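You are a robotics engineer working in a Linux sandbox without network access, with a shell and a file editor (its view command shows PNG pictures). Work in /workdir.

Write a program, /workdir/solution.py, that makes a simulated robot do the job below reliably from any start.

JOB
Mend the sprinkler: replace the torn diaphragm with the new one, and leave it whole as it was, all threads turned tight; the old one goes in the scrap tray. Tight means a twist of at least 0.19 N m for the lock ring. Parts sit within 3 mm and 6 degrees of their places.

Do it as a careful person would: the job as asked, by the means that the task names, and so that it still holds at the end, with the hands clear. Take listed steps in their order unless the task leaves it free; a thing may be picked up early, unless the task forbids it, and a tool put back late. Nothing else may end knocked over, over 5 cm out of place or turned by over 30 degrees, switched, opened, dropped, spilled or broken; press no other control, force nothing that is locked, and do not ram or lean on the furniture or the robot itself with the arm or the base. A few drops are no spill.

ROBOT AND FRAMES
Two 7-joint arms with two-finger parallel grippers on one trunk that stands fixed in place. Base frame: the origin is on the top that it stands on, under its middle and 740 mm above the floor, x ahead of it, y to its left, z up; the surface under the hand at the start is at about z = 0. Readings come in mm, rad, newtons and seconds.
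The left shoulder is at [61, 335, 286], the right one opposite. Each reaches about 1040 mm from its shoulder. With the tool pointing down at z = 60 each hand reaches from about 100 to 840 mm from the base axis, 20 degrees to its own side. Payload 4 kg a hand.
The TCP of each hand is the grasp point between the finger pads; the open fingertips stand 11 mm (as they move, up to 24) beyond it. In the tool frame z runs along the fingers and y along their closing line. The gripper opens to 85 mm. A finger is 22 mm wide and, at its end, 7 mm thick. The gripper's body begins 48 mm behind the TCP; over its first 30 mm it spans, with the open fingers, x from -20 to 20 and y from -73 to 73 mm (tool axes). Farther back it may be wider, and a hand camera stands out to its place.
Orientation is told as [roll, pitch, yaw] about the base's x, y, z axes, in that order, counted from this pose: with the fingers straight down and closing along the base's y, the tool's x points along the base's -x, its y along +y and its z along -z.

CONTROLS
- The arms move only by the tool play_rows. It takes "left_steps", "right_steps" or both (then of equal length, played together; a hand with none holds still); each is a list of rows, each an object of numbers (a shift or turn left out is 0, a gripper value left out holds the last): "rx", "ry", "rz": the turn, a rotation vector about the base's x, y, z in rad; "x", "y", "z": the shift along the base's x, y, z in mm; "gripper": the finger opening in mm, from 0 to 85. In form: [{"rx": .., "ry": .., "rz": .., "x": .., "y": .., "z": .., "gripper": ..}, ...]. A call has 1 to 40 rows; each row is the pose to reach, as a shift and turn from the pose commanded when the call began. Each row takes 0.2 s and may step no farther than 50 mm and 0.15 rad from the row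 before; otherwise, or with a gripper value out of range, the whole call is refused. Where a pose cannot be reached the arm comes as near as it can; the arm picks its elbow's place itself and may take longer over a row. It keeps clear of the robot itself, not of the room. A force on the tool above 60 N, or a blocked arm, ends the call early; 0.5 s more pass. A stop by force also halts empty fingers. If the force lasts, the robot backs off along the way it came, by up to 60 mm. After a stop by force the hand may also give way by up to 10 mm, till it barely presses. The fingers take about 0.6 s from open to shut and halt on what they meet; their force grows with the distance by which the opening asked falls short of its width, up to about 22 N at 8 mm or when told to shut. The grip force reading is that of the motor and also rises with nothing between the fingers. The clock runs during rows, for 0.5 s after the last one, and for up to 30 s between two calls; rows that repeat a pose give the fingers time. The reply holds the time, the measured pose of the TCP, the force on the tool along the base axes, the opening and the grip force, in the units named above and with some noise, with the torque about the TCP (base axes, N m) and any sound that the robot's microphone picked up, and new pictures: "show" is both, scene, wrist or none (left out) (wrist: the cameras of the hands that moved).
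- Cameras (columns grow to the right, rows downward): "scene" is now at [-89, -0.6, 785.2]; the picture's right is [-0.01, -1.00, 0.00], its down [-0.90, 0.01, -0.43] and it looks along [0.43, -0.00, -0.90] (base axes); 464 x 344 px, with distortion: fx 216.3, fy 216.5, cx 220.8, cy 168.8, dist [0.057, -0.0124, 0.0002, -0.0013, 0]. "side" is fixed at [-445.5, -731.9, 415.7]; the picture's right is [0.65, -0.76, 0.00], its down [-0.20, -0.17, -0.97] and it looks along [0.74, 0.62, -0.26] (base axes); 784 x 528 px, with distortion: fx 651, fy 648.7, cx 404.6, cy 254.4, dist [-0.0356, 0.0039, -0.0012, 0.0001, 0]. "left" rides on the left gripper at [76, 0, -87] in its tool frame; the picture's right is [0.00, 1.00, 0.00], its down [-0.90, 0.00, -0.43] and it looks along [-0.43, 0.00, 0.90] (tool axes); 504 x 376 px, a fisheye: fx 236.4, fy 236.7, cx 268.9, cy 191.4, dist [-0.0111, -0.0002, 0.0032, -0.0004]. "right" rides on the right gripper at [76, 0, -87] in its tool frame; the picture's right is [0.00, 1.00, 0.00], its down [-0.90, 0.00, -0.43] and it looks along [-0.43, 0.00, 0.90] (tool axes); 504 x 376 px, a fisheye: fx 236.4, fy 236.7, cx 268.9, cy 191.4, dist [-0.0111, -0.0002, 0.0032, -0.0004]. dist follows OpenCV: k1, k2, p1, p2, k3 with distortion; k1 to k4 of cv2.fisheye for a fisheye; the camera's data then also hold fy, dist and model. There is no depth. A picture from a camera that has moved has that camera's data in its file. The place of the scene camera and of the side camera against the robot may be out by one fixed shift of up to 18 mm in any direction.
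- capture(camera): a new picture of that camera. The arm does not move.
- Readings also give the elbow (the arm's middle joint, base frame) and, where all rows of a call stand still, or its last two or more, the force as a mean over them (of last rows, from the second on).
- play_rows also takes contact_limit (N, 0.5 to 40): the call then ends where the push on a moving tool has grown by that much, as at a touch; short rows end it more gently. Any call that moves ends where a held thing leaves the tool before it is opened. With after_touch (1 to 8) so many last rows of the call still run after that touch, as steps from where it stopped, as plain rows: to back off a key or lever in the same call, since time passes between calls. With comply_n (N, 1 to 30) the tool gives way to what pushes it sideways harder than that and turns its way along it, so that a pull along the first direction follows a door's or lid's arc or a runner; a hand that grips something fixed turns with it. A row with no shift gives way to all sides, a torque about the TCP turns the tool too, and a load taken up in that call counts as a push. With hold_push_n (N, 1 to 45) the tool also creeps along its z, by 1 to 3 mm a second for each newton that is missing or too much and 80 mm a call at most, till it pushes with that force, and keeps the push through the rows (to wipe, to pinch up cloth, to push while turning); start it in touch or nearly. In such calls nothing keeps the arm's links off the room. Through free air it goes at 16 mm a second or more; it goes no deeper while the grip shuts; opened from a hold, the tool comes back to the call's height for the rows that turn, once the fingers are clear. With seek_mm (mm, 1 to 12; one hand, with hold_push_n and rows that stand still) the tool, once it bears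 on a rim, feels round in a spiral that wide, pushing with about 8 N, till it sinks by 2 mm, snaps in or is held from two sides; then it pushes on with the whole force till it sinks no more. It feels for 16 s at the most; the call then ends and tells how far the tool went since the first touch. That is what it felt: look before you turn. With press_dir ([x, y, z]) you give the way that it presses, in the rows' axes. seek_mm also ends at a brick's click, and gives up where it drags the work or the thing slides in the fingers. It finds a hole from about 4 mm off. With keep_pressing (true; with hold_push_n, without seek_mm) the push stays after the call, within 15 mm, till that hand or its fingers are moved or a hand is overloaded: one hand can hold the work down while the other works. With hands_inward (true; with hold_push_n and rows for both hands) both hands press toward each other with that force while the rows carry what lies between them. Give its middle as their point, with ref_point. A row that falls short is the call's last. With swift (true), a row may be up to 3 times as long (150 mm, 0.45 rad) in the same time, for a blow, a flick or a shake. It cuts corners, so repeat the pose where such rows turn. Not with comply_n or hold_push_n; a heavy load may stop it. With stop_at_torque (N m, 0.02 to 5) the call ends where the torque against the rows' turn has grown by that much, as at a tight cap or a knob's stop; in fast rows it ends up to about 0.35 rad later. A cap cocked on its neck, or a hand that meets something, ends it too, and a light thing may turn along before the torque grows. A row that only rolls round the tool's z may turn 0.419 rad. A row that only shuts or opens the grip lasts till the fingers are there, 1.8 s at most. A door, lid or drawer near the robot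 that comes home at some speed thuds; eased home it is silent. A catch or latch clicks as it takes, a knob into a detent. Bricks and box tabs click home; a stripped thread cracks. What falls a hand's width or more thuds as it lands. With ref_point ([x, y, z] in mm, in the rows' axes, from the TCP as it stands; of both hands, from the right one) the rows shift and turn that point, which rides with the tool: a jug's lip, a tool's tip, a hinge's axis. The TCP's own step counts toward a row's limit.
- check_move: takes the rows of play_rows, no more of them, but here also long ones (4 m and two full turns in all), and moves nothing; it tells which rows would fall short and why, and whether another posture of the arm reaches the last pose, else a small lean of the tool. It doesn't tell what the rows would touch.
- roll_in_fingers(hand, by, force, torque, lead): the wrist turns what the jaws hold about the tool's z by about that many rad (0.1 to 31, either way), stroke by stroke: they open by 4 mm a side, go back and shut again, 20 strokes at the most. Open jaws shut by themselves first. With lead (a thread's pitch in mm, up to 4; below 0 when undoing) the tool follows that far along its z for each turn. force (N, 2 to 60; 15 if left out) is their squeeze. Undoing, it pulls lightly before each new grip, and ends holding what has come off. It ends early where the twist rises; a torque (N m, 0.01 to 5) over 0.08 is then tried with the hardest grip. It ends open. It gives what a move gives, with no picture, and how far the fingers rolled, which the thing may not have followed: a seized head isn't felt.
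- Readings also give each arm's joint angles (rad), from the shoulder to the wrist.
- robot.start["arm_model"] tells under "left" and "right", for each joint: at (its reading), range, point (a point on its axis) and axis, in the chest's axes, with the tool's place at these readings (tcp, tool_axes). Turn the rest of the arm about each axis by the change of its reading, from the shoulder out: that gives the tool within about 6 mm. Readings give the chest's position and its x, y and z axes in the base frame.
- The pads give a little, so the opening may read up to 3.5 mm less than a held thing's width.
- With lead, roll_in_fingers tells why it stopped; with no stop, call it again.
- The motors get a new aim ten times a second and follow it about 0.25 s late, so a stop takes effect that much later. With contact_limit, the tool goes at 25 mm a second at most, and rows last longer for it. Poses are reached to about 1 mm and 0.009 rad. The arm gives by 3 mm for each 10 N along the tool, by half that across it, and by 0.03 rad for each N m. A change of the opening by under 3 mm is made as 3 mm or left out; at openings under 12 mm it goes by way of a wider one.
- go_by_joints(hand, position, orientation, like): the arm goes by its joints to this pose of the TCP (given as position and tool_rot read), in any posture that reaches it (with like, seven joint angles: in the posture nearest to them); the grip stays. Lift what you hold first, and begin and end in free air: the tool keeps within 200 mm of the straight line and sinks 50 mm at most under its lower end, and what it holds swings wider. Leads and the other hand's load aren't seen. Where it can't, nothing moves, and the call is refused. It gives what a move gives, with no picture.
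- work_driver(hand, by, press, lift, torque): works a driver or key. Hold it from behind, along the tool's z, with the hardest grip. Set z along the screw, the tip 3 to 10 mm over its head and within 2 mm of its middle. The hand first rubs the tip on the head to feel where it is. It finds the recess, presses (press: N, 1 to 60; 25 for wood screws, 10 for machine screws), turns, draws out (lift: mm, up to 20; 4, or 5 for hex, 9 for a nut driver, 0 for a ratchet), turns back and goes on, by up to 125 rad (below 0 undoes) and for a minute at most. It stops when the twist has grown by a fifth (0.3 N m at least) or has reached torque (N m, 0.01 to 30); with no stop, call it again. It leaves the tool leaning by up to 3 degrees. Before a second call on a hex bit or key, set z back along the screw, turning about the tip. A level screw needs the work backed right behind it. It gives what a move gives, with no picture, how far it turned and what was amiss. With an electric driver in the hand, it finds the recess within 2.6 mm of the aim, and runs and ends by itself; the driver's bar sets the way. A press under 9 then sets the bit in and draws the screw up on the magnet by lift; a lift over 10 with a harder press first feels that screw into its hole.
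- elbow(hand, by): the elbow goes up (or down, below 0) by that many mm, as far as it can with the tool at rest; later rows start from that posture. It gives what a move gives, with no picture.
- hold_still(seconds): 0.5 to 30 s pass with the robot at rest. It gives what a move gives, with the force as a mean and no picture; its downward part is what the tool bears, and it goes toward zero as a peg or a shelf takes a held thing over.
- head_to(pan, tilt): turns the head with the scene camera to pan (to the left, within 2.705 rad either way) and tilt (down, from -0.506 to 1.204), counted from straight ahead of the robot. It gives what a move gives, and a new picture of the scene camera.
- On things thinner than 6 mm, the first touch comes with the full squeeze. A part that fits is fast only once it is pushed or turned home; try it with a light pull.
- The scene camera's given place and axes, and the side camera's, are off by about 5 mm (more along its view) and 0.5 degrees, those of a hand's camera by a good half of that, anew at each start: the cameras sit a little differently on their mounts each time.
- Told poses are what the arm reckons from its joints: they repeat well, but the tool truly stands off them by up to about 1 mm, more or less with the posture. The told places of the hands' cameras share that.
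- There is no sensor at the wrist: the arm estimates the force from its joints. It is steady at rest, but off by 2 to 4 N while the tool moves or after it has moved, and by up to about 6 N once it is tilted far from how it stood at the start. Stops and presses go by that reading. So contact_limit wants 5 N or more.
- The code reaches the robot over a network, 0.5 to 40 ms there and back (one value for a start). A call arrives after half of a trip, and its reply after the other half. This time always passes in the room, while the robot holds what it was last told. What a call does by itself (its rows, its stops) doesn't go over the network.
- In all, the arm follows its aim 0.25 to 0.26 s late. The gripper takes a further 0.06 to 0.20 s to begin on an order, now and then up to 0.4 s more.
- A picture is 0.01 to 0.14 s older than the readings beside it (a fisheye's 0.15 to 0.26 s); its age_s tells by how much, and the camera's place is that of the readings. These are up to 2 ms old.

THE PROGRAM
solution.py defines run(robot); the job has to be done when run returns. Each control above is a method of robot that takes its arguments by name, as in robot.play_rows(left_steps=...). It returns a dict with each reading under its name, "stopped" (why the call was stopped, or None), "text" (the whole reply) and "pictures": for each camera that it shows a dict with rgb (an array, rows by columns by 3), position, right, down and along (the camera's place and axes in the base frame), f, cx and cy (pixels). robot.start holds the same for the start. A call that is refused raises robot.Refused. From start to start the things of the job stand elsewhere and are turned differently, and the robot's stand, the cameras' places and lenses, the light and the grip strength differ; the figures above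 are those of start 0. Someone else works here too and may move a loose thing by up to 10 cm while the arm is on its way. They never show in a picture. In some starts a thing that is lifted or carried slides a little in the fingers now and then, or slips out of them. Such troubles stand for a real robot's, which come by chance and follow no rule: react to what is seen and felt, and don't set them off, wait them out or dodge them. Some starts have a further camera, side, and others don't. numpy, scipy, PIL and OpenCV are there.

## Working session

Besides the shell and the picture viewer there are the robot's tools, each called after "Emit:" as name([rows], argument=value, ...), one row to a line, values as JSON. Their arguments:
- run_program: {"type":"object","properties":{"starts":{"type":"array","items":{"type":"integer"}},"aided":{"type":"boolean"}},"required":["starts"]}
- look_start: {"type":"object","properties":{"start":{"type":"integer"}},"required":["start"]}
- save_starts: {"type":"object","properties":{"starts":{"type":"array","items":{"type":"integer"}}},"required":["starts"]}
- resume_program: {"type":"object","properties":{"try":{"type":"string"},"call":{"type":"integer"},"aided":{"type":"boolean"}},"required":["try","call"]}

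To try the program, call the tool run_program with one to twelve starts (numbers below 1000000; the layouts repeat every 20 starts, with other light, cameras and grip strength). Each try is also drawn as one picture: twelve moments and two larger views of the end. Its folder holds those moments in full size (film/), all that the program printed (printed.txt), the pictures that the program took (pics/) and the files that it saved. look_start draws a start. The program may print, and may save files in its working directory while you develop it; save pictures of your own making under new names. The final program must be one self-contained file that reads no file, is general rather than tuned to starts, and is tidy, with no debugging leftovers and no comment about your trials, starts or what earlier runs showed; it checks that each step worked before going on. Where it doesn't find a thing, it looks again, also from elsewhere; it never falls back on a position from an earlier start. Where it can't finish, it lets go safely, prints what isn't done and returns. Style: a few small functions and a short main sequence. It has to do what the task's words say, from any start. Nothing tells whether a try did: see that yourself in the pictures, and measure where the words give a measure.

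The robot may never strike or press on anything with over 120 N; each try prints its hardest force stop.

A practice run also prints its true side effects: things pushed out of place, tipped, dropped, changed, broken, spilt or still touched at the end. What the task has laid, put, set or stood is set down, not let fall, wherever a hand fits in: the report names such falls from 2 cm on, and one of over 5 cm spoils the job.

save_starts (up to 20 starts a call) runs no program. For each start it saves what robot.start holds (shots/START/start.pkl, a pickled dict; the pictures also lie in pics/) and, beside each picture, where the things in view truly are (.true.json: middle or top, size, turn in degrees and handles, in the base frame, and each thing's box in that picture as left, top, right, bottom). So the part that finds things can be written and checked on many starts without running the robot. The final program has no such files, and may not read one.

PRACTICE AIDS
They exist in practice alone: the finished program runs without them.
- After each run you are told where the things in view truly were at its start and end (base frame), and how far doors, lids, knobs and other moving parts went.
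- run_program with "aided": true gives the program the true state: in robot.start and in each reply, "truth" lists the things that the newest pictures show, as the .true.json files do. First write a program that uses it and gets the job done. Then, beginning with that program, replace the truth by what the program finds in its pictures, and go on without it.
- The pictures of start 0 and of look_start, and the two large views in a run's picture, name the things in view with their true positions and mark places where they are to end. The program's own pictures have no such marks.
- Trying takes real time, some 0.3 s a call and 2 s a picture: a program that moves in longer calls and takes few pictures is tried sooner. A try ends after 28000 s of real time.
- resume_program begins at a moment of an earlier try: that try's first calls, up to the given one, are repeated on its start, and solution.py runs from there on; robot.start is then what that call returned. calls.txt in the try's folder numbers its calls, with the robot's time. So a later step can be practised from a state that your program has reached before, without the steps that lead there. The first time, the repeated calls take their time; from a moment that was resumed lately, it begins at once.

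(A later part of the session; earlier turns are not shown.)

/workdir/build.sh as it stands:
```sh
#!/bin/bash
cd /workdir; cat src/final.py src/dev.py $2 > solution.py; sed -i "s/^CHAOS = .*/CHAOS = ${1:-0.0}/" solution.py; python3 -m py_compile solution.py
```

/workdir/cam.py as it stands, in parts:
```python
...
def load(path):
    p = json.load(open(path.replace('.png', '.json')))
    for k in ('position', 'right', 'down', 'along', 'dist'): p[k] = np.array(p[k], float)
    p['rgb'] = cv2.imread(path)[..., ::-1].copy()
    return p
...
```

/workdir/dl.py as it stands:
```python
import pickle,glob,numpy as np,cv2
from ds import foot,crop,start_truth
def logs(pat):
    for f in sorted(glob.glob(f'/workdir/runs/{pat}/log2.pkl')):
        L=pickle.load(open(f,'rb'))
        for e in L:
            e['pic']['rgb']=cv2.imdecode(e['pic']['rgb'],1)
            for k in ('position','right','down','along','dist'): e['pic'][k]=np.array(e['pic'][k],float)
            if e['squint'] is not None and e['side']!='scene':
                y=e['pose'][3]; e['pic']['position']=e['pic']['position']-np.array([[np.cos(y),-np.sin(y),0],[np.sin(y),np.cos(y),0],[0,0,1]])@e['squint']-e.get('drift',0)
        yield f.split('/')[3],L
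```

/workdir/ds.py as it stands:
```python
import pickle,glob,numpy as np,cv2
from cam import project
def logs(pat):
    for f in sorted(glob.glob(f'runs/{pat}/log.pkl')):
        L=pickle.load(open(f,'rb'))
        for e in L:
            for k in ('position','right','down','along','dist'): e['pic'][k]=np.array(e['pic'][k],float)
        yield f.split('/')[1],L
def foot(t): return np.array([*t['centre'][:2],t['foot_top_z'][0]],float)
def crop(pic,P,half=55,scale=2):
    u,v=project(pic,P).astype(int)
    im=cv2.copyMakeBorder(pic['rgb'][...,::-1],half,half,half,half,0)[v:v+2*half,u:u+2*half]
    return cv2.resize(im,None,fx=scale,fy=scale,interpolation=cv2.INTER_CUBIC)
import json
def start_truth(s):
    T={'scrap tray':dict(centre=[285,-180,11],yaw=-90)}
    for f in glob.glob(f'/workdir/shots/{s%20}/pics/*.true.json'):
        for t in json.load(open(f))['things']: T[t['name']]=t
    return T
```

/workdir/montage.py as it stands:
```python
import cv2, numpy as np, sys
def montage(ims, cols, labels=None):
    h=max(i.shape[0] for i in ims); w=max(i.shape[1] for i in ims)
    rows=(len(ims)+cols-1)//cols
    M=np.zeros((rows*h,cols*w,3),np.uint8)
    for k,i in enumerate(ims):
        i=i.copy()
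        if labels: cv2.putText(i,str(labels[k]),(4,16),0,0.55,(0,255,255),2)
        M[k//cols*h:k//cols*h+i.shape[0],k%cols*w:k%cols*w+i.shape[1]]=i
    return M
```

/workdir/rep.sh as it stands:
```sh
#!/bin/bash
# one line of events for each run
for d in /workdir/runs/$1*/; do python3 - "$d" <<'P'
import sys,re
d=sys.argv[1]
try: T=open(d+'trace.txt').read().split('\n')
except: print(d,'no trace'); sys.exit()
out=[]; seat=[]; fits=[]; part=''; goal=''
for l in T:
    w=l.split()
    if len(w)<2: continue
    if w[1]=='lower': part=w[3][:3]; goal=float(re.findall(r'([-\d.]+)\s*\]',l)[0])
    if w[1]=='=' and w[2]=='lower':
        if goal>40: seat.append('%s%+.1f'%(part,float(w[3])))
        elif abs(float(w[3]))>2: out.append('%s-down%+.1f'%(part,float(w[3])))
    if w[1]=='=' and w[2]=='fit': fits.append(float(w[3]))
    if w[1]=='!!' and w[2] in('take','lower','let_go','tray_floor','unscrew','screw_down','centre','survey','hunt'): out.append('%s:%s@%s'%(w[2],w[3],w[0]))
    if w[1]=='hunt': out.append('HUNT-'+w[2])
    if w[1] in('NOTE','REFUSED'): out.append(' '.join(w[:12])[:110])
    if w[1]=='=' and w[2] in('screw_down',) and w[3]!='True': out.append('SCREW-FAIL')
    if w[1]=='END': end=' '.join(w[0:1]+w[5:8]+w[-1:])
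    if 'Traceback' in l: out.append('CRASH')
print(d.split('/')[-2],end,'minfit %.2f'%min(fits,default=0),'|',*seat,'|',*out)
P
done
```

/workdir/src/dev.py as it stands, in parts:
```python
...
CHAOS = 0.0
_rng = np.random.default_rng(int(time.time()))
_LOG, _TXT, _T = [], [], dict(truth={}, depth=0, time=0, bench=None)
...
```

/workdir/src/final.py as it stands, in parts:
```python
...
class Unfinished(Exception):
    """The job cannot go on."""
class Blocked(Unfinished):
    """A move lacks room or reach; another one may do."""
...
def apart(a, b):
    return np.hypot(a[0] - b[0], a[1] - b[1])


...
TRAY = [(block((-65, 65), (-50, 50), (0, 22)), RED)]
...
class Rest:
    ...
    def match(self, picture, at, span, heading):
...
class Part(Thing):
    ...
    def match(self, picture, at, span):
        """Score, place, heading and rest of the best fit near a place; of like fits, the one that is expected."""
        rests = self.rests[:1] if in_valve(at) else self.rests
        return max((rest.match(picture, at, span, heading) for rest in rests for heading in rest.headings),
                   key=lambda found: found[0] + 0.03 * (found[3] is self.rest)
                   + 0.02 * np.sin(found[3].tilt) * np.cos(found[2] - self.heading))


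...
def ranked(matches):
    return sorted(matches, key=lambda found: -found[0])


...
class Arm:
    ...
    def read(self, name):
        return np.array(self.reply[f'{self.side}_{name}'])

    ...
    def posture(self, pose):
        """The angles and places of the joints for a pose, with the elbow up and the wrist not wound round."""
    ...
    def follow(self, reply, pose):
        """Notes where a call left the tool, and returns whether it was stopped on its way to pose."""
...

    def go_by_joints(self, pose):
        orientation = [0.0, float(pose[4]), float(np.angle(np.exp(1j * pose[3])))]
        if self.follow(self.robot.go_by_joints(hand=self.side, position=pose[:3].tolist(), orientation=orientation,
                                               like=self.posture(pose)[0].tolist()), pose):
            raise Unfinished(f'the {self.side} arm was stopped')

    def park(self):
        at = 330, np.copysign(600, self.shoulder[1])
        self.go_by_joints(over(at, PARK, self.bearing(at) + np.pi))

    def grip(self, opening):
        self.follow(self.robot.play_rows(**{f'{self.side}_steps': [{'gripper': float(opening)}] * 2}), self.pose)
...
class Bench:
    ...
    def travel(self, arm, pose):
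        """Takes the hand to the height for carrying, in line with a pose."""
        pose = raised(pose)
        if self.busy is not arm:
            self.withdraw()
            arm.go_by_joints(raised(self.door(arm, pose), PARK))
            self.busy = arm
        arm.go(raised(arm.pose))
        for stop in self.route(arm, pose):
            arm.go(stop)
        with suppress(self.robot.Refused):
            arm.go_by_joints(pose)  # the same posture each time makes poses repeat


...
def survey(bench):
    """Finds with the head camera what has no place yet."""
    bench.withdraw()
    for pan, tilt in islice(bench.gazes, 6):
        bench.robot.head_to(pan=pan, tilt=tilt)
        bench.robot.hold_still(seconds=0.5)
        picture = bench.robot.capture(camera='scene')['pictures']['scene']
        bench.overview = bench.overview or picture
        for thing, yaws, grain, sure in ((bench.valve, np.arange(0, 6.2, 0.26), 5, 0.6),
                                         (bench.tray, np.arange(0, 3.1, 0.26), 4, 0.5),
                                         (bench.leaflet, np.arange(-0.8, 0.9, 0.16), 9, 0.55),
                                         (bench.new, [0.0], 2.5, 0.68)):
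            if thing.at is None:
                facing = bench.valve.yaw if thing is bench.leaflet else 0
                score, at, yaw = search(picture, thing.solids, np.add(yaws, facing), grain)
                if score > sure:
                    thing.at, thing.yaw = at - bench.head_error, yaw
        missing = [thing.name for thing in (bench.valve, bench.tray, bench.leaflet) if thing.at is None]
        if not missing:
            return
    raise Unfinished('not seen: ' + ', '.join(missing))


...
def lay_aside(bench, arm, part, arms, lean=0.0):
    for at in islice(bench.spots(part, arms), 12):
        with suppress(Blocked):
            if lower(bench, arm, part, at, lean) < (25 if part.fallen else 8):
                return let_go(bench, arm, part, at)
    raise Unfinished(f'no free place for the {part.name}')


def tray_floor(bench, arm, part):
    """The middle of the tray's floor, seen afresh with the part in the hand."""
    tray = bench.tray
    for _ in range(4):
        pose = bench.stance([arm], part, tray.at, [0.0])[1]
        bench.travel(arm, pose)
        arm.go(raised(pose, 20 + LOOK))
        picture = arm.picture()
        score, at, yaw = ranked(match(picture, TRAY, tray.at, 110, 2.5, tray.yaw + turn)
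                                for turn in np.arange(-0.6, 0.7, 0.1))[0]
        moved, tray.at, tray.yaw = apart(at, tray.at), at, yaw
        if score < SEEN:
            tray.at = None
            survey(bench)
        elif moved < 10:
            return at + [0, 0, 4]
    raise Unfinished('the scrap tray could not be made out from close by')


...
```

```bash
cd /workdir; sed -i 's/np.arange(0, 6.2, 0.26), 5, 0.6)/np.arange(0, 6.2, 0.26), 5, 0.55)/; s/np.arange(0, 3.1, 0.26), 4, 0.5)/np.arange(0, 3.1, 0.26), 4, 0.4)/; s/np.arange(-0.8, 0.9, 0.16), 9, 0.55)/np.arange(-0.8, 0.9, 0.16), 9, 0.44)/' src/final.py
cat > fits.py <<'E'
# distribution of scores on the normal path
import sys,glob,re,collections,numpy as np
np.set_printoptions(precision=2,suppress=True,linewidth=200)
D=collections.defaultdict(list)
for pat in sys.argv[1:]:
  for f in sorted(glob.glob(f'/workdir/runs/{pat}/trace.txt')):
    ctx=''; n=f.split('/')[3]; part=''
    for l in open(f):
        w=l.split()
        if len(w)<2: continue
        if w[1] in('DROP','hunt'): break
        if w[1] in('centre','tray_floor','screw_down'): ctx=w[1]
        if w[1]=='lower': goal=float(re.findall(r'([-\d.]+)\s*\]',l)[0]); part=w[3]
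        if w[1:3]==['=','lower']: D['z '+part+(' valve' if goal>40 else ' loose')].append((float(w[3]),n))
        if w[1]=='let_go': ctx='put '+w[3]+(' valve' if goal>40 else ' loose')
        if w[1]=='take': ctx='take '+w[2]
        if w[1:3]==['=','fit']: D[ctx].append((float(w[3]),n))
        if w[1:3]==['=','best'] and ctx=='tray_floor': D[ctx].append((float(w[3][1:5]),n))
for k in sorted(D):
    v=sorted(D[k]); x=np.array([a for a,_ in v]); print('%-20s'%k,len(v),x[:4],'med %.2f max %.2f'%(np.median(x),x.max()),v[0][1],v[-1][1])
E
python3 fits.py '02[1-9]_*' '030_*'
```

```text
centre               255 [0.44 0.45 0.45 0.45] med 0.66 max 0.77 021_start7 028_start34
put bonnet loose     30 [0.72 0.76 0.76 0.8 ] med 0.83 max 0.90 021_start12 022_start38
put bonnet valve     9 [0.56 0.59 0.6  0.6 ] med 0.61 max 0.76 030_start59 022_start38
put lock loose       38 [0.3  0.59 0.64 0.67] med 0.79 max 0.86 021_start0 022_start38
put lock valve       8 [0.66 0.71 0.71 0.74] med 0.76 max 0.81 022_start38 022_start34
put new loose        4 [0.73 0.78 0.78 0.87] med 0.78 max 0.87 021_start12 022_start35
put new valve        9 [0.47 0.47 0.49 0.52] med 0.54 max 0.68 021_start16 022_start38
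put spring loose     29 [0.37 0.45 0.46 0.52] med 0.68 max 0.85 021_start4 029_start30
put spring valve     9 [0.55 0.59 0.59 0.62] med 0.62 max 0.72 022_start20 021_start4
put torn loose       16 [0.5  0.51 0.53 0.55] med 0.65 max 0.81 021_start7 029_start47
screw_down           8 [0.59 0.6  0.62 0.64] med 0.64 max 0.73 022_start38 022_start20
take bonnet          10 [0.73 0.74 0.75 0.81] med 0.83 max 0.89 021_start12 022_start34
take lock            11 [0.61 0.63 0.68 0.7 ] med 0.76 max 0.88 021_start4 022_start20
take new             22 [0.14 0.65 0.68 0.75] med 0.85 max 0.90 022_start39 022_start34
take spring          12 [0.53 0.54 0.56 0.6 ] med 0.65 max 0.84 021_start12 030_start59
tray_floor           16 [0.39 0.39 0.44 0.45] med 0.47 max 0.59 022_start35 022_start20
z bonnet loose       44 [-3.49 -3.49 -3.49 -2.22] med -0.15 max 9.04 025_start23 025_start47
z bonnet valve       9 [-0.9 -0.6 -0.5 -0.4] med -0.30 max 0.20 022_start30 021_start12
z lock loose         46 [-0.4 -0.3 -0.2 -0.2] med 0.30 max 16.36 023_start30 025_start47
z lock valve         9 [-3.3 -0.1 -0.1  0. ] med 0.10 max 15.00 021_start12 022_start38
z new loose          5 [-0.2  -0.06  0.    0.44] med 0.00 max 2.90 023_start30 022_start38
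z new valve          11 [-1.2 -0.5 -0.3  0. ] med 0.10 max 3.70 022_start38 022_start35
z spring loose       42 [-3.49 -3.49 -3.49 -3.49] med -0.35 max 0.50 025_start23 030_start59
z spring valve       10 [-3.4 -3.  -2.9 -2.8] med -2.60 max 5.00 022_start30 022_start20
z torn loose         30 [-0.5 -0.5 -0.4 -0.4] med 0.00 max 8.68 021_start4 027_start47
```

```bash
cd /workdir; cat > t29.py <<'E'
from dl import *
from montage import montage
exec(open('src/final.py').read())
np.set_printoptions(precision=2,suppress=True,linewidth=220)
E=[(n,e) for n,L in logs('0[23]*') for e in L if 'tray_floor' in e['tag'] and n>'022']
pickle.dump(E,open('d_tray.pkl','wb')); print(len(E))
cv2.imwrite('v/a.png',montage([cv2.resize(e['pic']['rgb'][...,::-1],(378,282)) for n,e in E[::max(1,len(E)//8)][:8]],4))
E
python3 t29.py
```

```text
16
```

View /workdir/v/a.png

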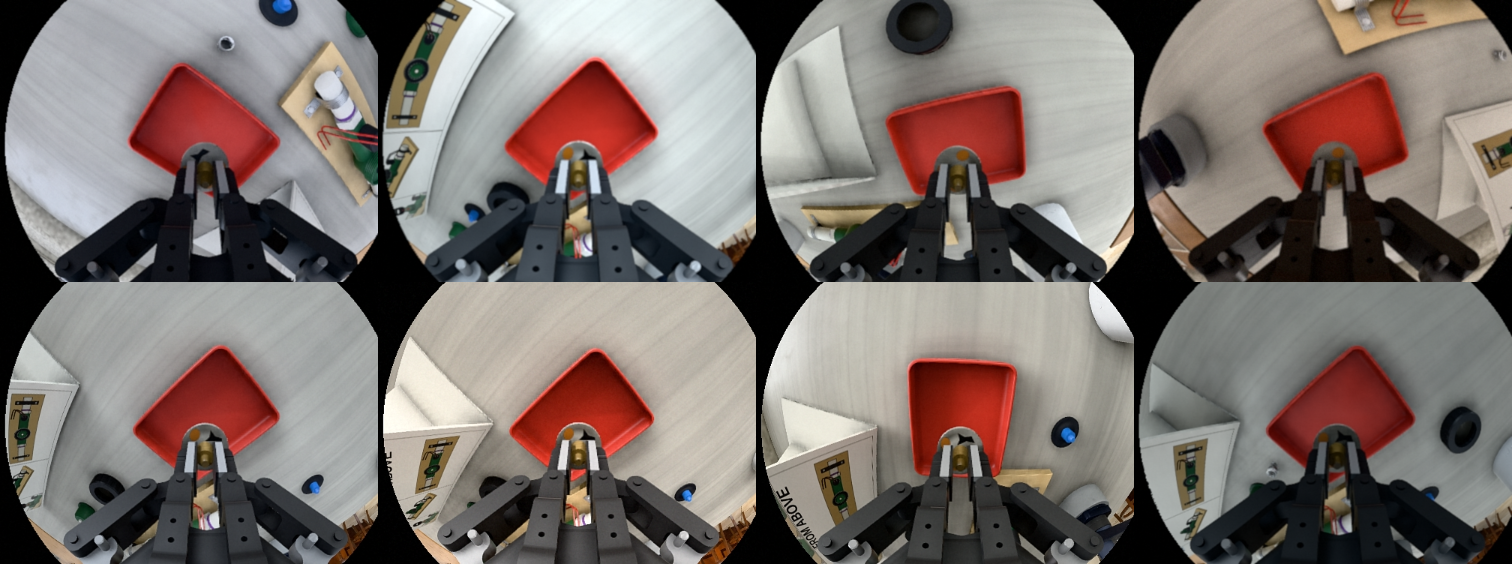

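```bash
cd /workdir; cat > t29.py <<'E'
from dl import *
exec(open('src/final.py').read())
np.set_printoptions(precision=2,suppress=True,linewidth=220)
E=pickle.load(open('d_tray.pkl','rb'))
for grain in (2.5,4,5.5):
    R=[]
    for n,e in E:
        at0,y0=e['parts']['things'][1]; t=e['truth']['scrap tray']
        s,at,yaw=ranked(match(e['pic'],TRAY,at0,110,grain,y0+turn) for turn in np.arange(-0.6,0.7,0.1))[0]
        g=dict(e['pic']); rgb=g['rgb'].copy(); m=(rgb[...,0].astype(int)-rgb[...,1])>45; m=cv2.dilate(np.uint8(m),np.ones((5,5)))>0; rgb[m]=np.median(rgb[60:120,150:350].reshape(-1,3),0); g['rgb']=rgb
        f=ranked(match(g,TRAY,at0,110,grain,y0+turn) for turn in np.arange(-0.6,0.7,0.1))[0][0]
        R.append((s,f,apart(at,t['centre']),abs(np.degrees(np.arctan(np.tan(yaw-np.radians(t['yaw'])))))))
    R=np.array(R); print(grain,R.min(0),np.median(R,0),R.max(0))
E
python3 t29.py
```

```text
Traceback (most recent call last):
  File "/workdir/t29.py", line 8, in <module>
    at0,y0=e['parts']['things'][1]; t=e['truth']['scrap tray']
           ~~~~~~~~~~^^^^^^^^^^
KeyError: 'things'
```

```bash
cd /workdir; sed -i "s/at0,y0=e\['parts'\]\['things'\]\[1\]; t=e\['truth'\]\['scrap tray'\]/t=e['truth']['scrap tray']; at0=np.r_[e['pose'][:2],0]; y0=np.radians(t['yaw'])+.05/" t29.py; python3 t29.py
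```

```text
Traceback (most recent call last):
  File "/workdir/t29.py", line 8, in <module>
    t=e['truth']['scrap tray']; at0=np.r_[e['pose'][:2],0]; y0=np.radians(t['yaw'])+.05
      ~~~~~~~~~~^^^^^^^^^^^^^^
KeyError: 'scrap tray'
```

```bash
cd /workdir; sed -i "s/t=e\['truth'\]\['scrap tray'\]; at0/t=e['truth'].get('scrap tray') or start_truth(int(n.split('start')[1]))['scrap tray']; at0/" t29.py; python3 t29.py
```

```text
2.5 [0.37 0.09 0.14 2.86] [0.48 0.12 1.1  2.86] [0.57 0.18 2.52 2.86]
4 [0.49 0.12 0.43 2.86] [0.54 0.14 1.45 2.86] [0.61 0.18 2.64 2.86]
5.5 [0.52 0.13 0.61 2.86] [0.56 0.15 2.04 2.86] [0.61 0.19 3.2  2.86]
```

```bash
cd /workdir; tail -12 runs/030_start50/trace.txt | cut -c1-170; python3 - <<'E'
from dl import *
from montage import montage
P=[]
for s,idx in (('030_start50',(8,9,10,25,26)),('030_start54',(8,9,10,11,27)),('030_start55',(17,25,26,27,28)),('030_start62',(11,12,25,26,27))):
    for n,L in logs(s):
        for i in idx:
            e=L[i]; t=e['truth'].get('valve bonnet' if '62' not in s else 'torn diaphragm')
            P.append(cv2.resize(crop(e['pic'],np.array(t['centre'],float),60,2),(240,240)) if t else np.zeros((240,240,3),np.uint8))
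cv2.imwrite('v/a.png',montage(P,5))
E
```

```text
 494.7     PIC 31 #275 right dia[200, -131, 0] spr[261, 70, 73] bon[337, 123, -11]/100 rin[406, 56, 0] torn[261, 70, 58]
 494.7     = best (0.23,[59.84 29.7   0.  ],3.40,tilt98) (0.22,[22.86 59.57  0.  ],4.45,tilt98)
 499.0     VIA [  0.   120.   165.     2.74   0.     0.  ] [200.   200.   165.     2.57   0.     0.  ] [213.33 360.   165.     2.39   0.     0.  ]
 506.6     PIC 32 #282 right dia[200, -131, 0] spr[261, 70, 73] bon[337, 123, -11]/100 rin[406, 56, 0] torn[261, 70, 58]
 506.6     = best (0.36,[241.44 257.79   0.  ],1.57,tilt98) (0.35,[286.56 258.18   0.  ],1.57,tilt98)
 512.3     = door [200.   160.   165.     2.39   0.     0.  ]
 523.8     = door [120.   -40.   165.     3.09   0.     0.  ]
 523.8     REFUSED go_by_joints it found no way there; nothing moved
 523.8   !! hunt Refused it found no way there; nothing moved
 523.8 !! bring Refused it found no way there; nothing moved
 523.8 leave 
 523.8 END cpu 95 valve [259.52  70.32   0.  ] squint [array([-2.67, -0.2 ,  0.  ]), array([0., 0., 0.])] left
```

View /workdir/v/a.png

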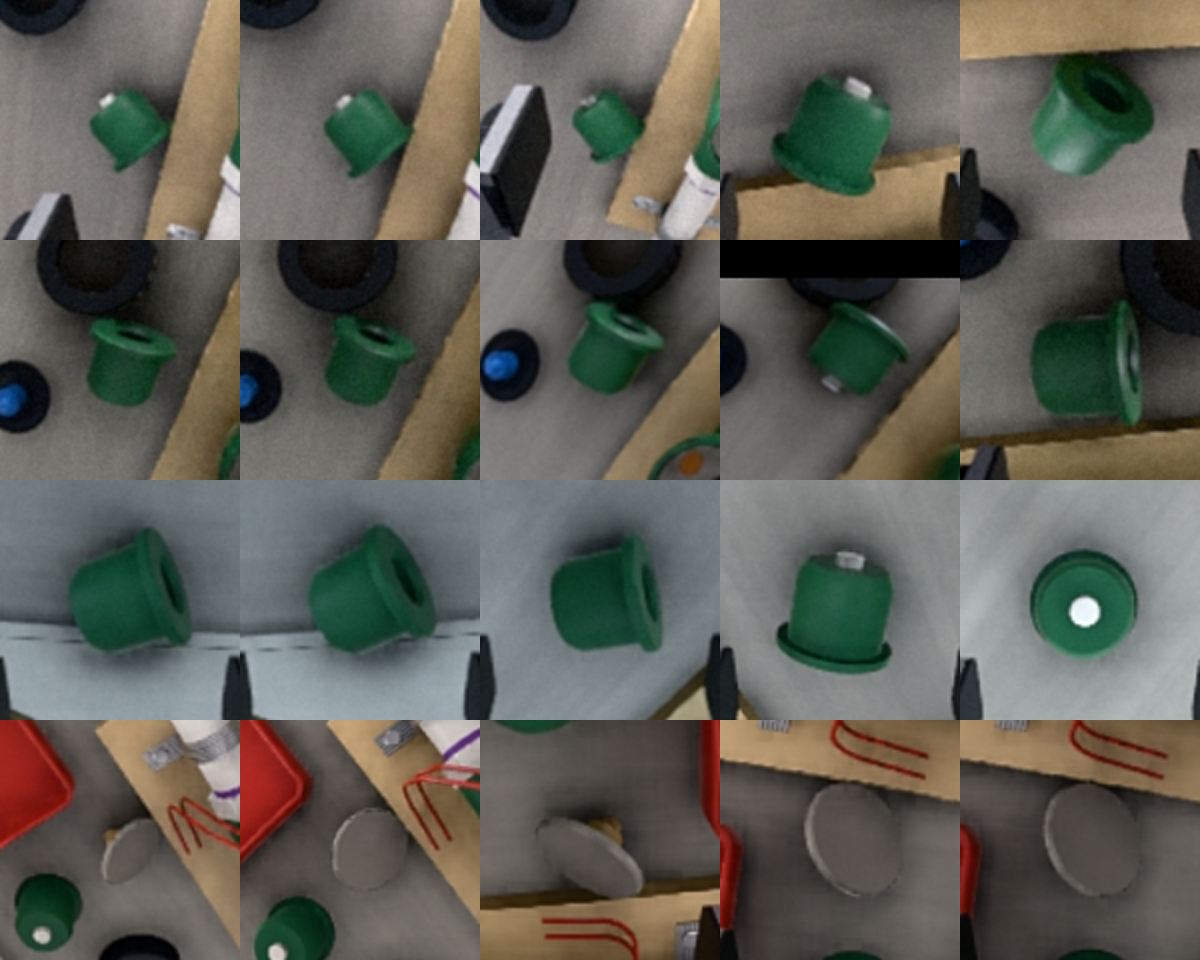

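```bash
cd /workdir; python3 - <<'E'
s=open('src/final.py').read()
s=s.replace("match(picture, TRAY, tray.at, 110, 2.5, tray.yaw + turn)","match(picture, TRAY, tray.at, 110, 5, tray.yaw + turn)")
old=s[s.index("    def go_by_joints(self, pose):"):s.index("    def park(self):")]
new='''    def go_by_joints(self, pose):
        orientation = [0.0, float(pose[4]), float(np.angle(np.exp(1j * pose[3])))]
        try:
            reply = self.robot.go_by_joints(hand=self.side, position=pose[:3].tolist(), orientation=orientation,
                                            like=self.posture(pose)[0].tolist())
        except self.robot.Refused:
            raise Blocked(f'no way through for the {self.side} arm') from None
        if self.follow(reply, pose):
            raise Unfinished(f'the {self.side} arm was stopped')

'''
s=s.replace(old,new)
s=s.replace("with suppress(self.robot.Refused):\n            arm.go_by_joints","with suppress(Blocked):\n            arm.go_by_joints")
open('src/final.py','w').write(s)
E
sed -i 's/_rng = np.random.default_rng(int(time.time()))/_rng = np.random.default_rng()/' src/dev.py; ./build.sh
```

```text
(no output)
```

Emit:
run_program(starts=[63,65,66,68,70,72,73,74,76,77,79,83], aided=true)

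```text
start 63: the program ran to its end; ended at 497 s after 300 calls; force stops 0; side effects: none; picture: runs/031_start63/film.png
truly, at the start (base frame, mm): diaphragm middle [230.0, 127.0, 11.0], turned 146.0 degrees; valve bonnet middle [420.0, 40.0, 80.0], turned 180.0 degrees; lock ring middle [420.0, 40.0, 60.0], turned 180.0 degrees; valve scrap top [220.0, -85.0, 4.0], turned 180.0 degrees; leaflet middle [538.0, -237.0, 133.0], turned 172.0 degrees; scrap tray middle [220.0, -85.0, 11.0], turned 180.0 degrees
truly, at the end (base frame, mm): diaphragm middle [420.0, 40.0, 69.0], turned -135.0 degrees; valve bonnet middle [421.0, 40.0, 80.0], turned -180.0 degrees; lock ring middle [420.0, 40.0, 60.0], turned -47.0 degrees; torn diaphragm middle [220.0, -86.0, 15.0], turned -178.0 degrees; valve scrap top [220.0, -85.0, 4.0], turned 180.0 degrees

start 65: the program ran to its end; ended at 486 s after 293 calls; force stops 0; side effects: none; picture: runs/031_start65/film.png
truly, at the start (base frame, mm): diaphragm middle [200.0, -81.0, 11.0], turned -101.0 degrees; valve bonnet middle [310.0, 70.0, 80.0], turned -90.0 degrees; lock ring middle [310.0, 70.0, 60.0], turned -90.0 degrees; valve scrap top [435.0, -130.0, 4.0], turned -90.0 degrees; scrap tray middle [435.0, -130.0, 11.0], turned -90.0 degrees; leaflet middle [628.0, 159.0, 133.0], turned -87.0 degrees
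truly, at the end (base frame, mm): diaphragm middle [310.0, 70.0, 69.0], turned 10.0 degrees; valve bonnet middle [310.0, 70.0, 80.0], turned -90.0 degrees; lock ring middle [310.0, 70.0, 60.0], turned 39.0 degrees; torn diaphragm middle [434.0, -130.0, 15.0], turned -69.0 degrees; valve scrap top [435.0, -130.0, 4.0], turned -90.0 degrees

start 66: the program ran to its end; ended at 553 s after 332 calls; force stops 0; side effects: none; picture: runs/031_start66/film.png
truly, at the start (base frame, mm): diaphragm middle [155.0, -85.0, 11.0], turned -78.0 degrees; valve bonnet middle [160.0, 120.0, 80.0], turned -90.0 degrees; lock ring middle [160.0, 120.0, 60.0], turned -90.0 degrees; valve scrap top [285.0, -80.0, 4.0], turned -90.0 degrees; leaflet middle [445.0, 257.0, 133.0], turned -94.0 degrees; scrap tray middle [285.0, -80.0, 11.0], turned -90.0 degrees
truly, at the end (base frame, mm): diaphragm middle [160.0, 120.0, 69.0], turned 111.0 degrees; valve bonnet middle [160.0, 120.0, 80.0], turned -90.0 degrees; lock ring middle [160.0, 120.0, 60.0], turned 40.0 degrees; torn diaphragm middle [285.0, -79.0, 15.0], turned -94.0 degrees; valve scrap top [285.0, -80.0, 4.0], turned -90.0 degrees; long divider middle [231.0, -810.0, 24.0], turned -90.0 degrees

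start 68: the program ran to its end; ended at 493 s after 296 calls; force stops 0; side effects: none; picture: runs/031_start68/film.png
truly, at the start (base frame, mm): diaphragm middle [375.0, -18.0, 11.0], turned 102.0 degrees; valve bonnet middle [260.0, 70.0, 80.0], turned -90.0 degrees; lock ring middle [260.0, 70.0, 60.0], turned -90.0 degrees; valve scrap top [385.0, -130.0, 4.0], turned -90.0 degrees; leaflet middle [594.0, 126.0, 133.0], turned -95.0 degrees; scrap tray middle [385.0, -130.0, 11.0], turned -90.0 degrees
truly, at the end (base frame, mm): diaphragm middle [260.0, 70.0, 69.0], turned 174.0 degrees; valve bonnet middle [259.0, 70.0, 80.0], turned -88.0 degrees; lock ring middle [260.0, 70.0, 60.0], turned 52.0 degrees; torn diaphragm middle [385.0, -132.0, 15.0], turned -53.0 degrees; valve scrap top [385.0, -130.0, 4.0], turned -90.0 degrees

start 70: the program ran to its end; ended at 526 s after 326 calls; force stops 0; side effects: none; picture: runs/031_start70/film.png
truly, at the start (base frame, mm): diaphragm middle [200.0, -131.0, 11.0], turned -171.0 degrees; valve bonnet middle [260.0, 70.0, 80.0], turned -90.0 degrees; lock ring middle [260.0, 70.0, 60.0], turned -90.0 degrees; valve scrap top [385.0, -130.0, 4.0], turned -90.0 degrees; scrap tray middle [385.0, -130.0, 11.0], turned -90.0 degrees; leaflet middle [574.0, 204.0, 133.0], turned -87.0 degrees
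truly, at the end (base frame, mm): diaphragm middle [260.0, 70.0, 69.0], turned -107.0 degrees; valve bonnet middle [259.0, 71.0, 80.0], turned -89.0 degrees; lock ring middle [260.0, 70.0, 60.0], turned 42.0 degrees; torn diaphragm middle [384.0, -131.0, 15.0], turned -57.0 degrees; valve scrap top [385.0, -130.0, 4.0], turned -90.0 degrees

start 72: the program ran to its end; ended at 627 s after 363 calls; force stops 0; side effects: none; picture: runs/031_start72/film.png
truly, at the start (base frame, mm): diaphragm middle [96.0, -23.0, 11.0], turned -164.0 degrees; valve bonnet middle [210.0, 20.0, 80.0], turned -90.0 degrees; lock ring middle [210.0, 20.0, 60.0], turned -90.0 degrees; valve scrap top [335.0, -180.0, 4.0], turned -90.0 degrees; leaflet middle [449.0, 121.0, 133.0], turned -96.0 degrees; scrap tray middle [335.0, -180.0, 11.0], turned -90.0 degrees
truly, at the end (base frame, mm): diaphragm middle [210.0, 21.0, 69.0], turned 18.0 degrees; valve bonnet middle [210.0, 19.0, 80.0], turned -91.0 degrees; lock ring middle [210.0, 20.0, 60.0], turned 41.0 degrees; torn diaphragm middle [335.0, -178.0, 15.0], turned -96.0 degrees; valve scrap top [335.0, -180.0, 4.0], turned -90.0 degrees

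start 73: the program ran to its end; ended at 564 s after 355 calls; force stops 0; side effects: none; picture: runs/031_start73/film.png
truly, at the start (base frame, mm): diaphragm middle [305.0, 40.0, 11.0], turned -101.0 degrees; valve bonnet middle [210.0, 70.0, 80.0], turned -90.0 degrees; lock ring middle [210.0, 70.0, 60.0], turned -90.0 degrees; valve scrap top [285.0, -196.0, 4.0], turned 86.0 degrees; leaflet middle [534.0, 85.0, 133.0], turned -86.0 degrees; scrap tray middle [285.0, -196.0, 11.0], turned 86.0 degrees
truly, at the end (base frame, mm): diaphragm middle [211.0, 70.0, 69.0], turned -120.0 degrees; valve bonnet middle [210.0, 70.0, 80.0], turned -90.0 degrees; lock ring middle [210.0, 70.0, 60.0], turned 42.0 degrees; torn diaphragm middle [284.0, -196.0, 15.0], turned -54.0 degrees; valve scrap top [285.0, -196.0, 4.0], turned 86.0 degrees

start 74: the program ran to its end; ended at 493 s after 303 calls; force stops 0; side effects: none; picture: runs/031_start74/film.png
truly, at the start (base frame, mm): diaphragm middle [402.0, 147.0, 11.0], turned 45.0 degrees; valve bonnet middle [260.0, 120.0, 80.0], turned -90.0 degrees; lock ring middle [260.0, 120.0, 60.0], turned -90.0 degrees; valve scrap top [385.0, -80.0, 4.0], turned -90.0 degrees; scrap tray middle [385.0, -80.0, 11.0], turned -90.0 degrees; leaflet middle [597.0, 97.0, 133.0], turned -85.0 degrees
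truly, at the end (base frame, mm): diaphragm middle [260.0, 120.0, 69.0], turned 120.0 degrees; valve bonnet middle [260.0, 120.0, 80.0], turned -90.0 degrees; lock ring middle [260.0, 120.0, 60.0], turned 37.0 degrees; torn diaphragm middle [385.0, -80.0, 15.0], turned -70.0 degrees; valve scrap top [385.0, -80.0, 4.0], turned -90.0 degrees; long divider middle [331.0, -810.0, 24.0], turned -90.0 degrees; long divider middle [298.0, -810.0, 24.0], turned -90.0 degrees; short divider middle [265.0, -810.0, 24.0], turned -90.0 degrees; short divider middle [232.0, -810.0, 24.0], turned -90.0 degrees; slotted block middle [265.0, -810.0, 9.0], turned -90.0 degrees; name plate middle [199.0, -810.0, 25.0], turned -90.0 degrees

start 76: the program ran to its end; ended at 796 s after 551 calls; force stops 0; side effects: none; picture: runs/031_start76/film.png
truly, at the start (base frame, mm): diaphragm middle [39.0, -170.0, 11.0], turned -80.0 degrees; valve bonnet middle [110.0, 20.0, 80.0], turned -90.0 degrees; lock ring middle [110.0, 20.0, 60.0], turned -90.0 degrees; valve scrap top [235.0, -180.0, 4.0], turned -90.0 degrees; leaflet middle [429.0, -19.0, 133.0], turned -86.0 degrees
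truly, at the end (base frame, mm): diaphragm middle [110.0, 20.0, 69.0], turned -101.0 degrees; valve bonnet middle [110.0, 20.0, 80.0], turned -90.0 degrees; lock ring middle [110.0, 20.0, 60.0], turned -62.0 degrees; torn diaphragm middle [234.0, -180.0, 15.0], turned -90.0 degrees; valve scrap top [235.0, -181.0, 4.0], turned -90.0 degrees

start 77: the program ran to its end; ended at 492 s after 300 calls; force stops 0; side effects: none; picture: runs/031_start77/film.png
truly, at the start (base frame, mm): diaphragm middle [311.0, 225.0, 11.0], turned 47.0 degrees; valve bonnet middle [210.0, 170.0, 80.0], turned -90.0 degrees; lock ring middle [210.0, 170.0, 60.0], turned -90.0 degrees; valve scrap top [335.0, -30.0, 4.0], turned -90.0 degrees; scrap tray middle [335.0, -30.0, 11.0], turned -90.0 degrees; leaflet middle [528.0, 252.0, 133.0], turned -96.0 degrees
truly, at the end (base frame, mm): diaphragm middle [210.0, 170.0, 69.0], turned 158.0 degrees; valve bonnet middle [210.0, 170.0, 80.0], turned -90.0 degrees; lock ring middle [210.0, 170.0, 60.0], turned 40.0 degrees; torn diaphragm middle [336.0, -28.0, 15.0], turned -90.0 degrees; valve scrap top [335.0, -30.0, 4.0], turned -90.0 degrees; long divider middle [281.0, -760.0, 24.0], turned -90.0 degrees; long divider middle [248.0, -760.0, 24.0], turned -90.0 degrees; short divider middle [215.0, -760.0, 24.0], turned -90.0 degrees; short divider middle [182.0, -760.0, 24.0], turned -90.0 degrees; glazed lid middle [420.0, -760.0, 14.0], turned -90.0 degrees; slotted block middle [215.0, -760.0, 9.0], turned -90.0 degrees; name plate middle [149.0, -760.0, 25.0], turned -90.0 degrees

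start 79: the program ran to its end; ended at 487 s after 294 calls; force stops 0; side effects: none; picture: runs/031_start79/film.png
truly, at the start (base frame, mm): diaphragm middle [134.0, -149.0, 11.0], turned -151.0 degrees; valve bonnet middle [210.0, 70.0, 80.0], turned -90.0 degrees; lock ring middle [210.0, 70.0, 60.0], turned -90.0 degrees; valve scrap top [335.0, -130.0, 4.0], turned -90.0 degrees; leaflet middle [441.0, 188.0, 133.0], turned -73.0 degrees; scrap tray middle [335.0, -130.0, 11.0], turned -90.0 degrees
truly, at the end (base frame, mm): valve bonnet middle [210.0, 70.0, 80.0], turned -90.0 degrees; lock ring middle [210.0, 70.0, 60.0], turned 42.0 degrees; torn diaphragm middle [334.0, -130.0, 15.0], turned -55.0 degrees; valve scrap top [335.0, -130.0, 4.0], turned -90.0 degrees

start 83: the program ran to its end; ended at 548 s after 338 calls; force stops 0; side effects: none; picture: runs/031_start83/film.png
truly, at the start (base frame, mm): diaphragm middle [230.0, 127.0, 11.0], turned 146.0 degrees; valve bonnet middle [420.0, 40.0, 80.0], turned 180.0 degrees; lock ring middle [420.0, 40.0, 60.0], turned 180.0 degrees; valve scrap top [220.0, -85.0, 4.0], turned 180.0 degrees; leaflet middle [538.0, -237.0, 133.0], turned 172.0 degrees; scrap tray middle [220.0, -85.0, 11.0], turned 180.0 degrees
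truly, at the end (base frame, mm): diaphragm middle [420.0, 40.0, 69.0], turned -103.0 degrees; valve bonnet middle [420.0, 40.0, 80.0], turned 179.0 degrees; lock ring middle [420.0, 40.0, 60.0], turned -49.0 degrees; torn diaphragm middle [219.0, -84.0, 15.0], turned -176.0 degrees; valve scrap top [220.0, -85.0, 4.0], turned 180.0 degrees
```

```bash
cd /workdir; ./rep.sh 031 | cut -c1-300; python3 fits.py '031_*'; grep PIC runs/031_start79/trace.txt | tail -4 | cut -c1-150
```

```text
031_start63 497.0 [420.34 39.63 0. right minfit 0.60 | new+0.0 spr-2.7 bon-0.8 loc+0.1 |
031_start65 485.5 [310.23 70.35 0. left minfit 0.61 | new+0.1 spr-2.9 bon-0.6 loc+0.4 |
031_start66 553.0 [160.11 119.87 0. right minfit 0.53 | new+0.0 spr-2.1 bon+0.6 loc-0.6 |
031_start68 492.8 [259.87 68.94 0. left minfit 0.54 | new-0.6 spr+0.0 bon-0.5 loc-0.4 |
031_start70 526.0 [260.09 69.88 0. left minfit 0.57 | new+3.2 new-0.2 spr-0.5 bon-0.2 loc+0.1 |
031_start72 626.7 [210.5 20.02 0. left minfit 0.55 | new+0.2 spr-1.0 bon-0.2 loc-0.2 | HUNT-new
031_start73 564.2 [210.3 69.89 0. left minfit 0.55 | new+3.8 new-0.2 spr-3.0 bon-0.2 loc+0.4 | take:Lost@419.2 HUNT-lock
031_start74 492.9 [260.16 119.88 0. left minfit 0.53 | new-0.3 spr-2.5 bon-0.5 loc-0.4 |
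031_start76 796.1 [110.05 19.56 0. left minfit 0.54 | new+3.6 new-0.4 spr-2.0 bon-0.7 loc-0.2 | take:Lost@460.0 HUNT-spring
031_start77 492.2 [209.56 169.72 0. right minfit 0.52 | new+0.1 spr-1.9 bon-0.1 loc-0.2 |
031_start79 487.1 [210.21 70.24 0. left minfit 0.54 | new+0.2 spr-4.0 bon+0.0 loc+0.9 |
031_start83 547.8 [420.32 39.73 0. left minfit 0.56 | new+0.2 spr-2.2 bon-0.3 loc+0.5 | take:Lost@269.5 HUNT-new
centre               72 [0.54 0.54 0.55 0.56] med 0.69 max 0.77 031_start76 031_start77
put bonnet loose     11 [0.83 0.83 0.83 0.86] med 0.87 max 0.90 031_start63 031_start70
put bonnet valve     9 [0.57 0.58 0.59 0.6 ] med 0.62 max 0.73 031_start70 031_start63
put lock loose       11 [0.54 0.77 0.77 0.78] med 0.81 max 0.83 031_start68 031_start83
put lock valve       8 [0.73 0.77 0.77 0.77] med 0.79 max 0.81 031_start68 031_start79
put new loose        4 [0.86 0.87 0.88 0.9 ] med 0.88 max 0.90 031_start76 031_start70
put new valve        10 [0.52 0.53 0.53 0.55] med 0.57 max 0.66 031_start77 031_start76
put spring loose     11 [0.73 0.78 0.81 0.81] med 0.84 max 0.89 031_start70 031_start66
put spring valve     9 [0.58 0.58 0.58 0.61] med 0.61 max 0.65 031_start70 031_start77
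put torn loose       11 [0.73 0.74 0.77 0.8 ] med 0.80 max 0.84 031_start68 031_start83
screw_down           8 [0.64 0.66 0.66 0.69] med 0.69 max 0.77 031_start79 031_start77
take bonnet          9 [0.83 0.86 0.86 0.86] med 0.87 max 0.89 031_start63 031_start70
take lock            9 [0.64 0.7  0.76 0.78] med 0.81 max 0.86 031_start68 031_start70
take new             17 [0.8  0.82 0.86 0.86] med 0.87 max 0.91 031_start63 031_start83
take spring          10 [0.7  0.78 0.81 0.81] med 0.86 max 0.87 031_start70 031_start73
tray_floor           11 [0.53 0.54 0.55 0.55] med 0.56 max 0.61 031_start66 031_start65
z bonnet loose       11 [-0.5 -0.3 -0.3 -0.1] med 0.00 max 0.60 031_start63 031_start83
z bonnet valve       9 [-0.8 -0.6 -0.5 -0.5] med -0.20 max 0.60 031_start63 031_start66
z lock loose         11 [-0.1  0.   0.   0.1] med 0.20 max 0.60 031_start83 031_start79
z lock valve         8 [-0.6 -0.4 -0.4 -0.2] med -0.05 max 0.90 031_start66 031_start79
z new loose          4 [0.  0.2 0.3 1.6] med 0.25 max 1.60 031_start66 031_start70
z new valve          13 [-0.6 -0.4 -0.3 -0.2] med 0.00 max 3.80 031_start68 031_start73
z spring loose       11 [-0.9 -0.6 -0.4 -0.4] med -0.20 max 0.20 031_start70 031_start83
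z spring valve       9 [-4.  -3.  -2.9 -2.7] med -2.50 max 0.00 031_start79 031_start68
z torn loose         11 [-0.7 -0.4 -0.4 -0.2] med -0.10 max 0.30 031_start65 031_start77
 358.7       PIC 17 #228 left dia[210, 69, 58] bon[210, 70, 61] rin[220, -241, 0] torn[334, -130, 4] tra[335, -130, 0]
 367.1         PIC 18 #235 left dia[210, 69, 58] bon[210, 70, 61] rin[220, -241, 0] torn[334, -130, 4] tra[335, -130, 0]
 395.7         PIC 19 #253 left dia[210, 69, 58] bon[210, 70, 61] rin[210, 70, 58] torn[334, -130, 4] tra[335, -130, 0]
 477.0   PIC 20 #289 left dia[210, 69, 58] bon[210, 70, 61] rin[210, 70, 50] torn[334, -130, 4] tra[335, -130, 0]
```

```bash
cd /workdir; for s in 70 73 76; do echo == $s; awk '/bring  new/{f=1} /bring  spring valve/{f=0} f' runs/031_start$s/trace.txt | sed -E 's/(rin|bon|spr|torn|tra)\[[^]]*\](\/[0-9]+)?//g' | grep -E "\. #|PIC|= lower|= take|swing|fit| lower " | cut -c1-150 | head -28; done
```

```text
== 70
 255.6     = swing (-0.08,1.57)
 267.9       PIC 12 #160 left dia[200, -131, 0]     
 267.9       = fit 0.87 [ 200.59 -131.17    0.  ] 
 271.0     . #162 [10]   [ 200.7 -131.6   29.5] yaw -0.080 w 36.4 F [-0.5  0.2  0.9] Tz -0.05
 278.9   = take (left,0.00)
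 278.9   lower  left new diaphragm [260.09  69.88  58.  ]
 288.7     . #174 [6]  STOP the force on the tool  [260.5  70.   90.7] yaw 1.927 w 12.8 F [-0.6 -0.3 -0.8] Tz -0.04
 288.7   = lower 3.20
 288.7     lower  left new diaphragm [ 120. -100.    0.] 0.00
 298.8       . #180 [6]  STOP the force on the tool  [119.5 -99.2  31.1] yaw 1.861 w 12.8 F [0.3 0.8 0.3] Tz 0.04
 298.8     = lower 1.60
 302.0         PIC 13 #184 left dia[120, -101, 0]     
 302.0         = fit 0.90 [ 120.   -100.76    0.  ] 
 302.0     = swing (0.36,3.36)
 310.4       PIC 14 #191 left dia[120, -101, 0]    
 310.4       = fit 0.90 [ 119.79 -101.66    0.  ] 
 313.5     . #193 [10]   [ 119.6 -101.5   28.7] yaw -2.927 w 36.4 F [0.8 1.  0.4] Tz -0.05
 322.6   = take (left,0.00)
 322.6   lower  left new diaphragm [260.09  69.88  58.  ]
 332.2     . #205 [6]  STOP the force on the tool  [260.   70.2  87.3] yaw 1.923 w 12.4 F [0.1 0.1 0.9] Tz 0.06
 332.2   = lower -0.20
 335.6       PIC 15 #209 left dia[260, 70, 58]     
 335.6       = fit 0.63 [260.17  70.59  58.  ] 
== 73
 254.6     = swing (2.13,3.63)
 264.1       PIC 12 #160 left dia[305, 40, 0]     
 264.1       = fit 0.86 [304.12  38.86   0.  ] 
 264.1     = swing (2.12,2.12)
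 272.5       PIC 13 #167 left dia[305, 40, 0]     
 272.5       = fit 0.87 [304.24  39.69   0.  ] 
 275.7     . #169 [10]   [304.1  39.6  29.5] yaw 2.121 w 36.0 F [-0.5 -0.4  1. ] Tz 0.02
 278.8     . #172    [304.1  39.7  29.6] yaw 2.121 w 36.0 F [-0.7 -0.5  0.9] Tz 0.02
 282.7   = take (left,0.00)
 282.7   lower  left new diaphragm [210.3   69.89  58.  ]
 290.2     . #181 [6]  STOP the force on the tool  [210.3  69.7  91.3] yaw 1.794 w 12.5 F [-1.7 -1.6 -1.3] Tz 0.05
 290.2   = lower 3.80
 290.2     lower  left new diaphragm [ 140. -160.    0.] 0.00
 299.3       . #187 [6]  STOP the force on the tool  [ 139.9 -160.4   29.7] yaw 2.187 w 12.5 F [-0.6 -1.  -0.4] Tz 0.07
 299.3     = lower 0.20
 302.4         PIC 14 #191 left dia[140, -161, 0]     
 302.4         = fit 0.88 [ 139.76 -160.3     0.  ] 
 302.4     = swing (0.68,3.68)
 311.7       PIC 15 #199 left dia[140, -161, 0]    
 311.7       = fit 0.88 [ 140.56 -160.5     0.  ] 
 314.8     . #201 [10]   [ 140.6 -161.4   29. ] yaw 0.681 w 36.0 F [-1.4 -1.7  0.1] Tz 0.1
 325.0   = take (left,0.00)
 325.0   lower  left new diaphragm [210.3   69.89  58.  ]
 335.9     . #213 [6]  STOP the force on the tool  [210.6  70.1  87.3] yaw 1.796 w 12.5 F [-1.  -1.2 -0.5] Tz 0.04
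 335.9   = lower -0.20
 338.9       PIC 16 #217 left dia[211, 70, 58]     
 338.9       = fit 0.55 [210.07  71.17  58.  ] 
== 76
 368.2     = swing (3.18,3.63)
 374.8       PIC 12 #263 left dia[39, -170, 0]    
 374.8       = fit 0.87 [  38.78 -170.46    0.  ] 
 378.1     . #265 [10]   [  38.5 -170.    29.1] yaw -3.103 w 36.3 F [0.2 0.8 1.6] Tz -0.24
 386.1   = take (left,0.00)
 386.1   lower  left new diaphragm [110.05  19.56  58.  ]
 394.1     . #277 [6]  STOP the force on the tool  [110.3  19.3  91.1] yaw -3.049 w 12.4 F [-1.6  0.4  0.2] Tz -0.17
 394.1   = lower 3.60
 394.1     lower  left new diaphragm [420. 280.   0.] 0.00
 407.1       . #284 [6]  STOP the force on the tool  [419.6 280.2  29.8] yaw -2.383 w 12.4 F [ 0.2 -0.2  0.8] Tz -0.12
 407.1     = lower 0.30
 410.4         PIC 13 #288 left dia[420, 281, 0]  
 410.4         = fit 0.86 [420.29 280.54   0.  ] 
 410.4     = swing (2.86,5.11)
 418.3       PIC 14 #295 left dia[420, 281, 0]   
 418.3       = fit 0.87 [421.25 281.     0.  ] 
 421.6     . #297 [10]   [421.5 280.7  29.2] yaw -1.175 w 36.3 F [-1.7  1.5  0.2] Tz -0.26
 430.4   = take (left,0.00)
 430.4   lower  left new diaphragm [110.05  19.56  58.  ]
 442.7     . #310 [6]  STOP the force on the tool  [110.3  20.   87.1] yaw -3.056 w 12.9 F [-2.7  0.2  1.4] Tz -0.1
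 442.7   = lower -0.40
 445.8       PIC 15 #314 left dia[110, 20, 58]     
 445.8       = fit 0.66 [108.65  19.84  58.  ] 
```

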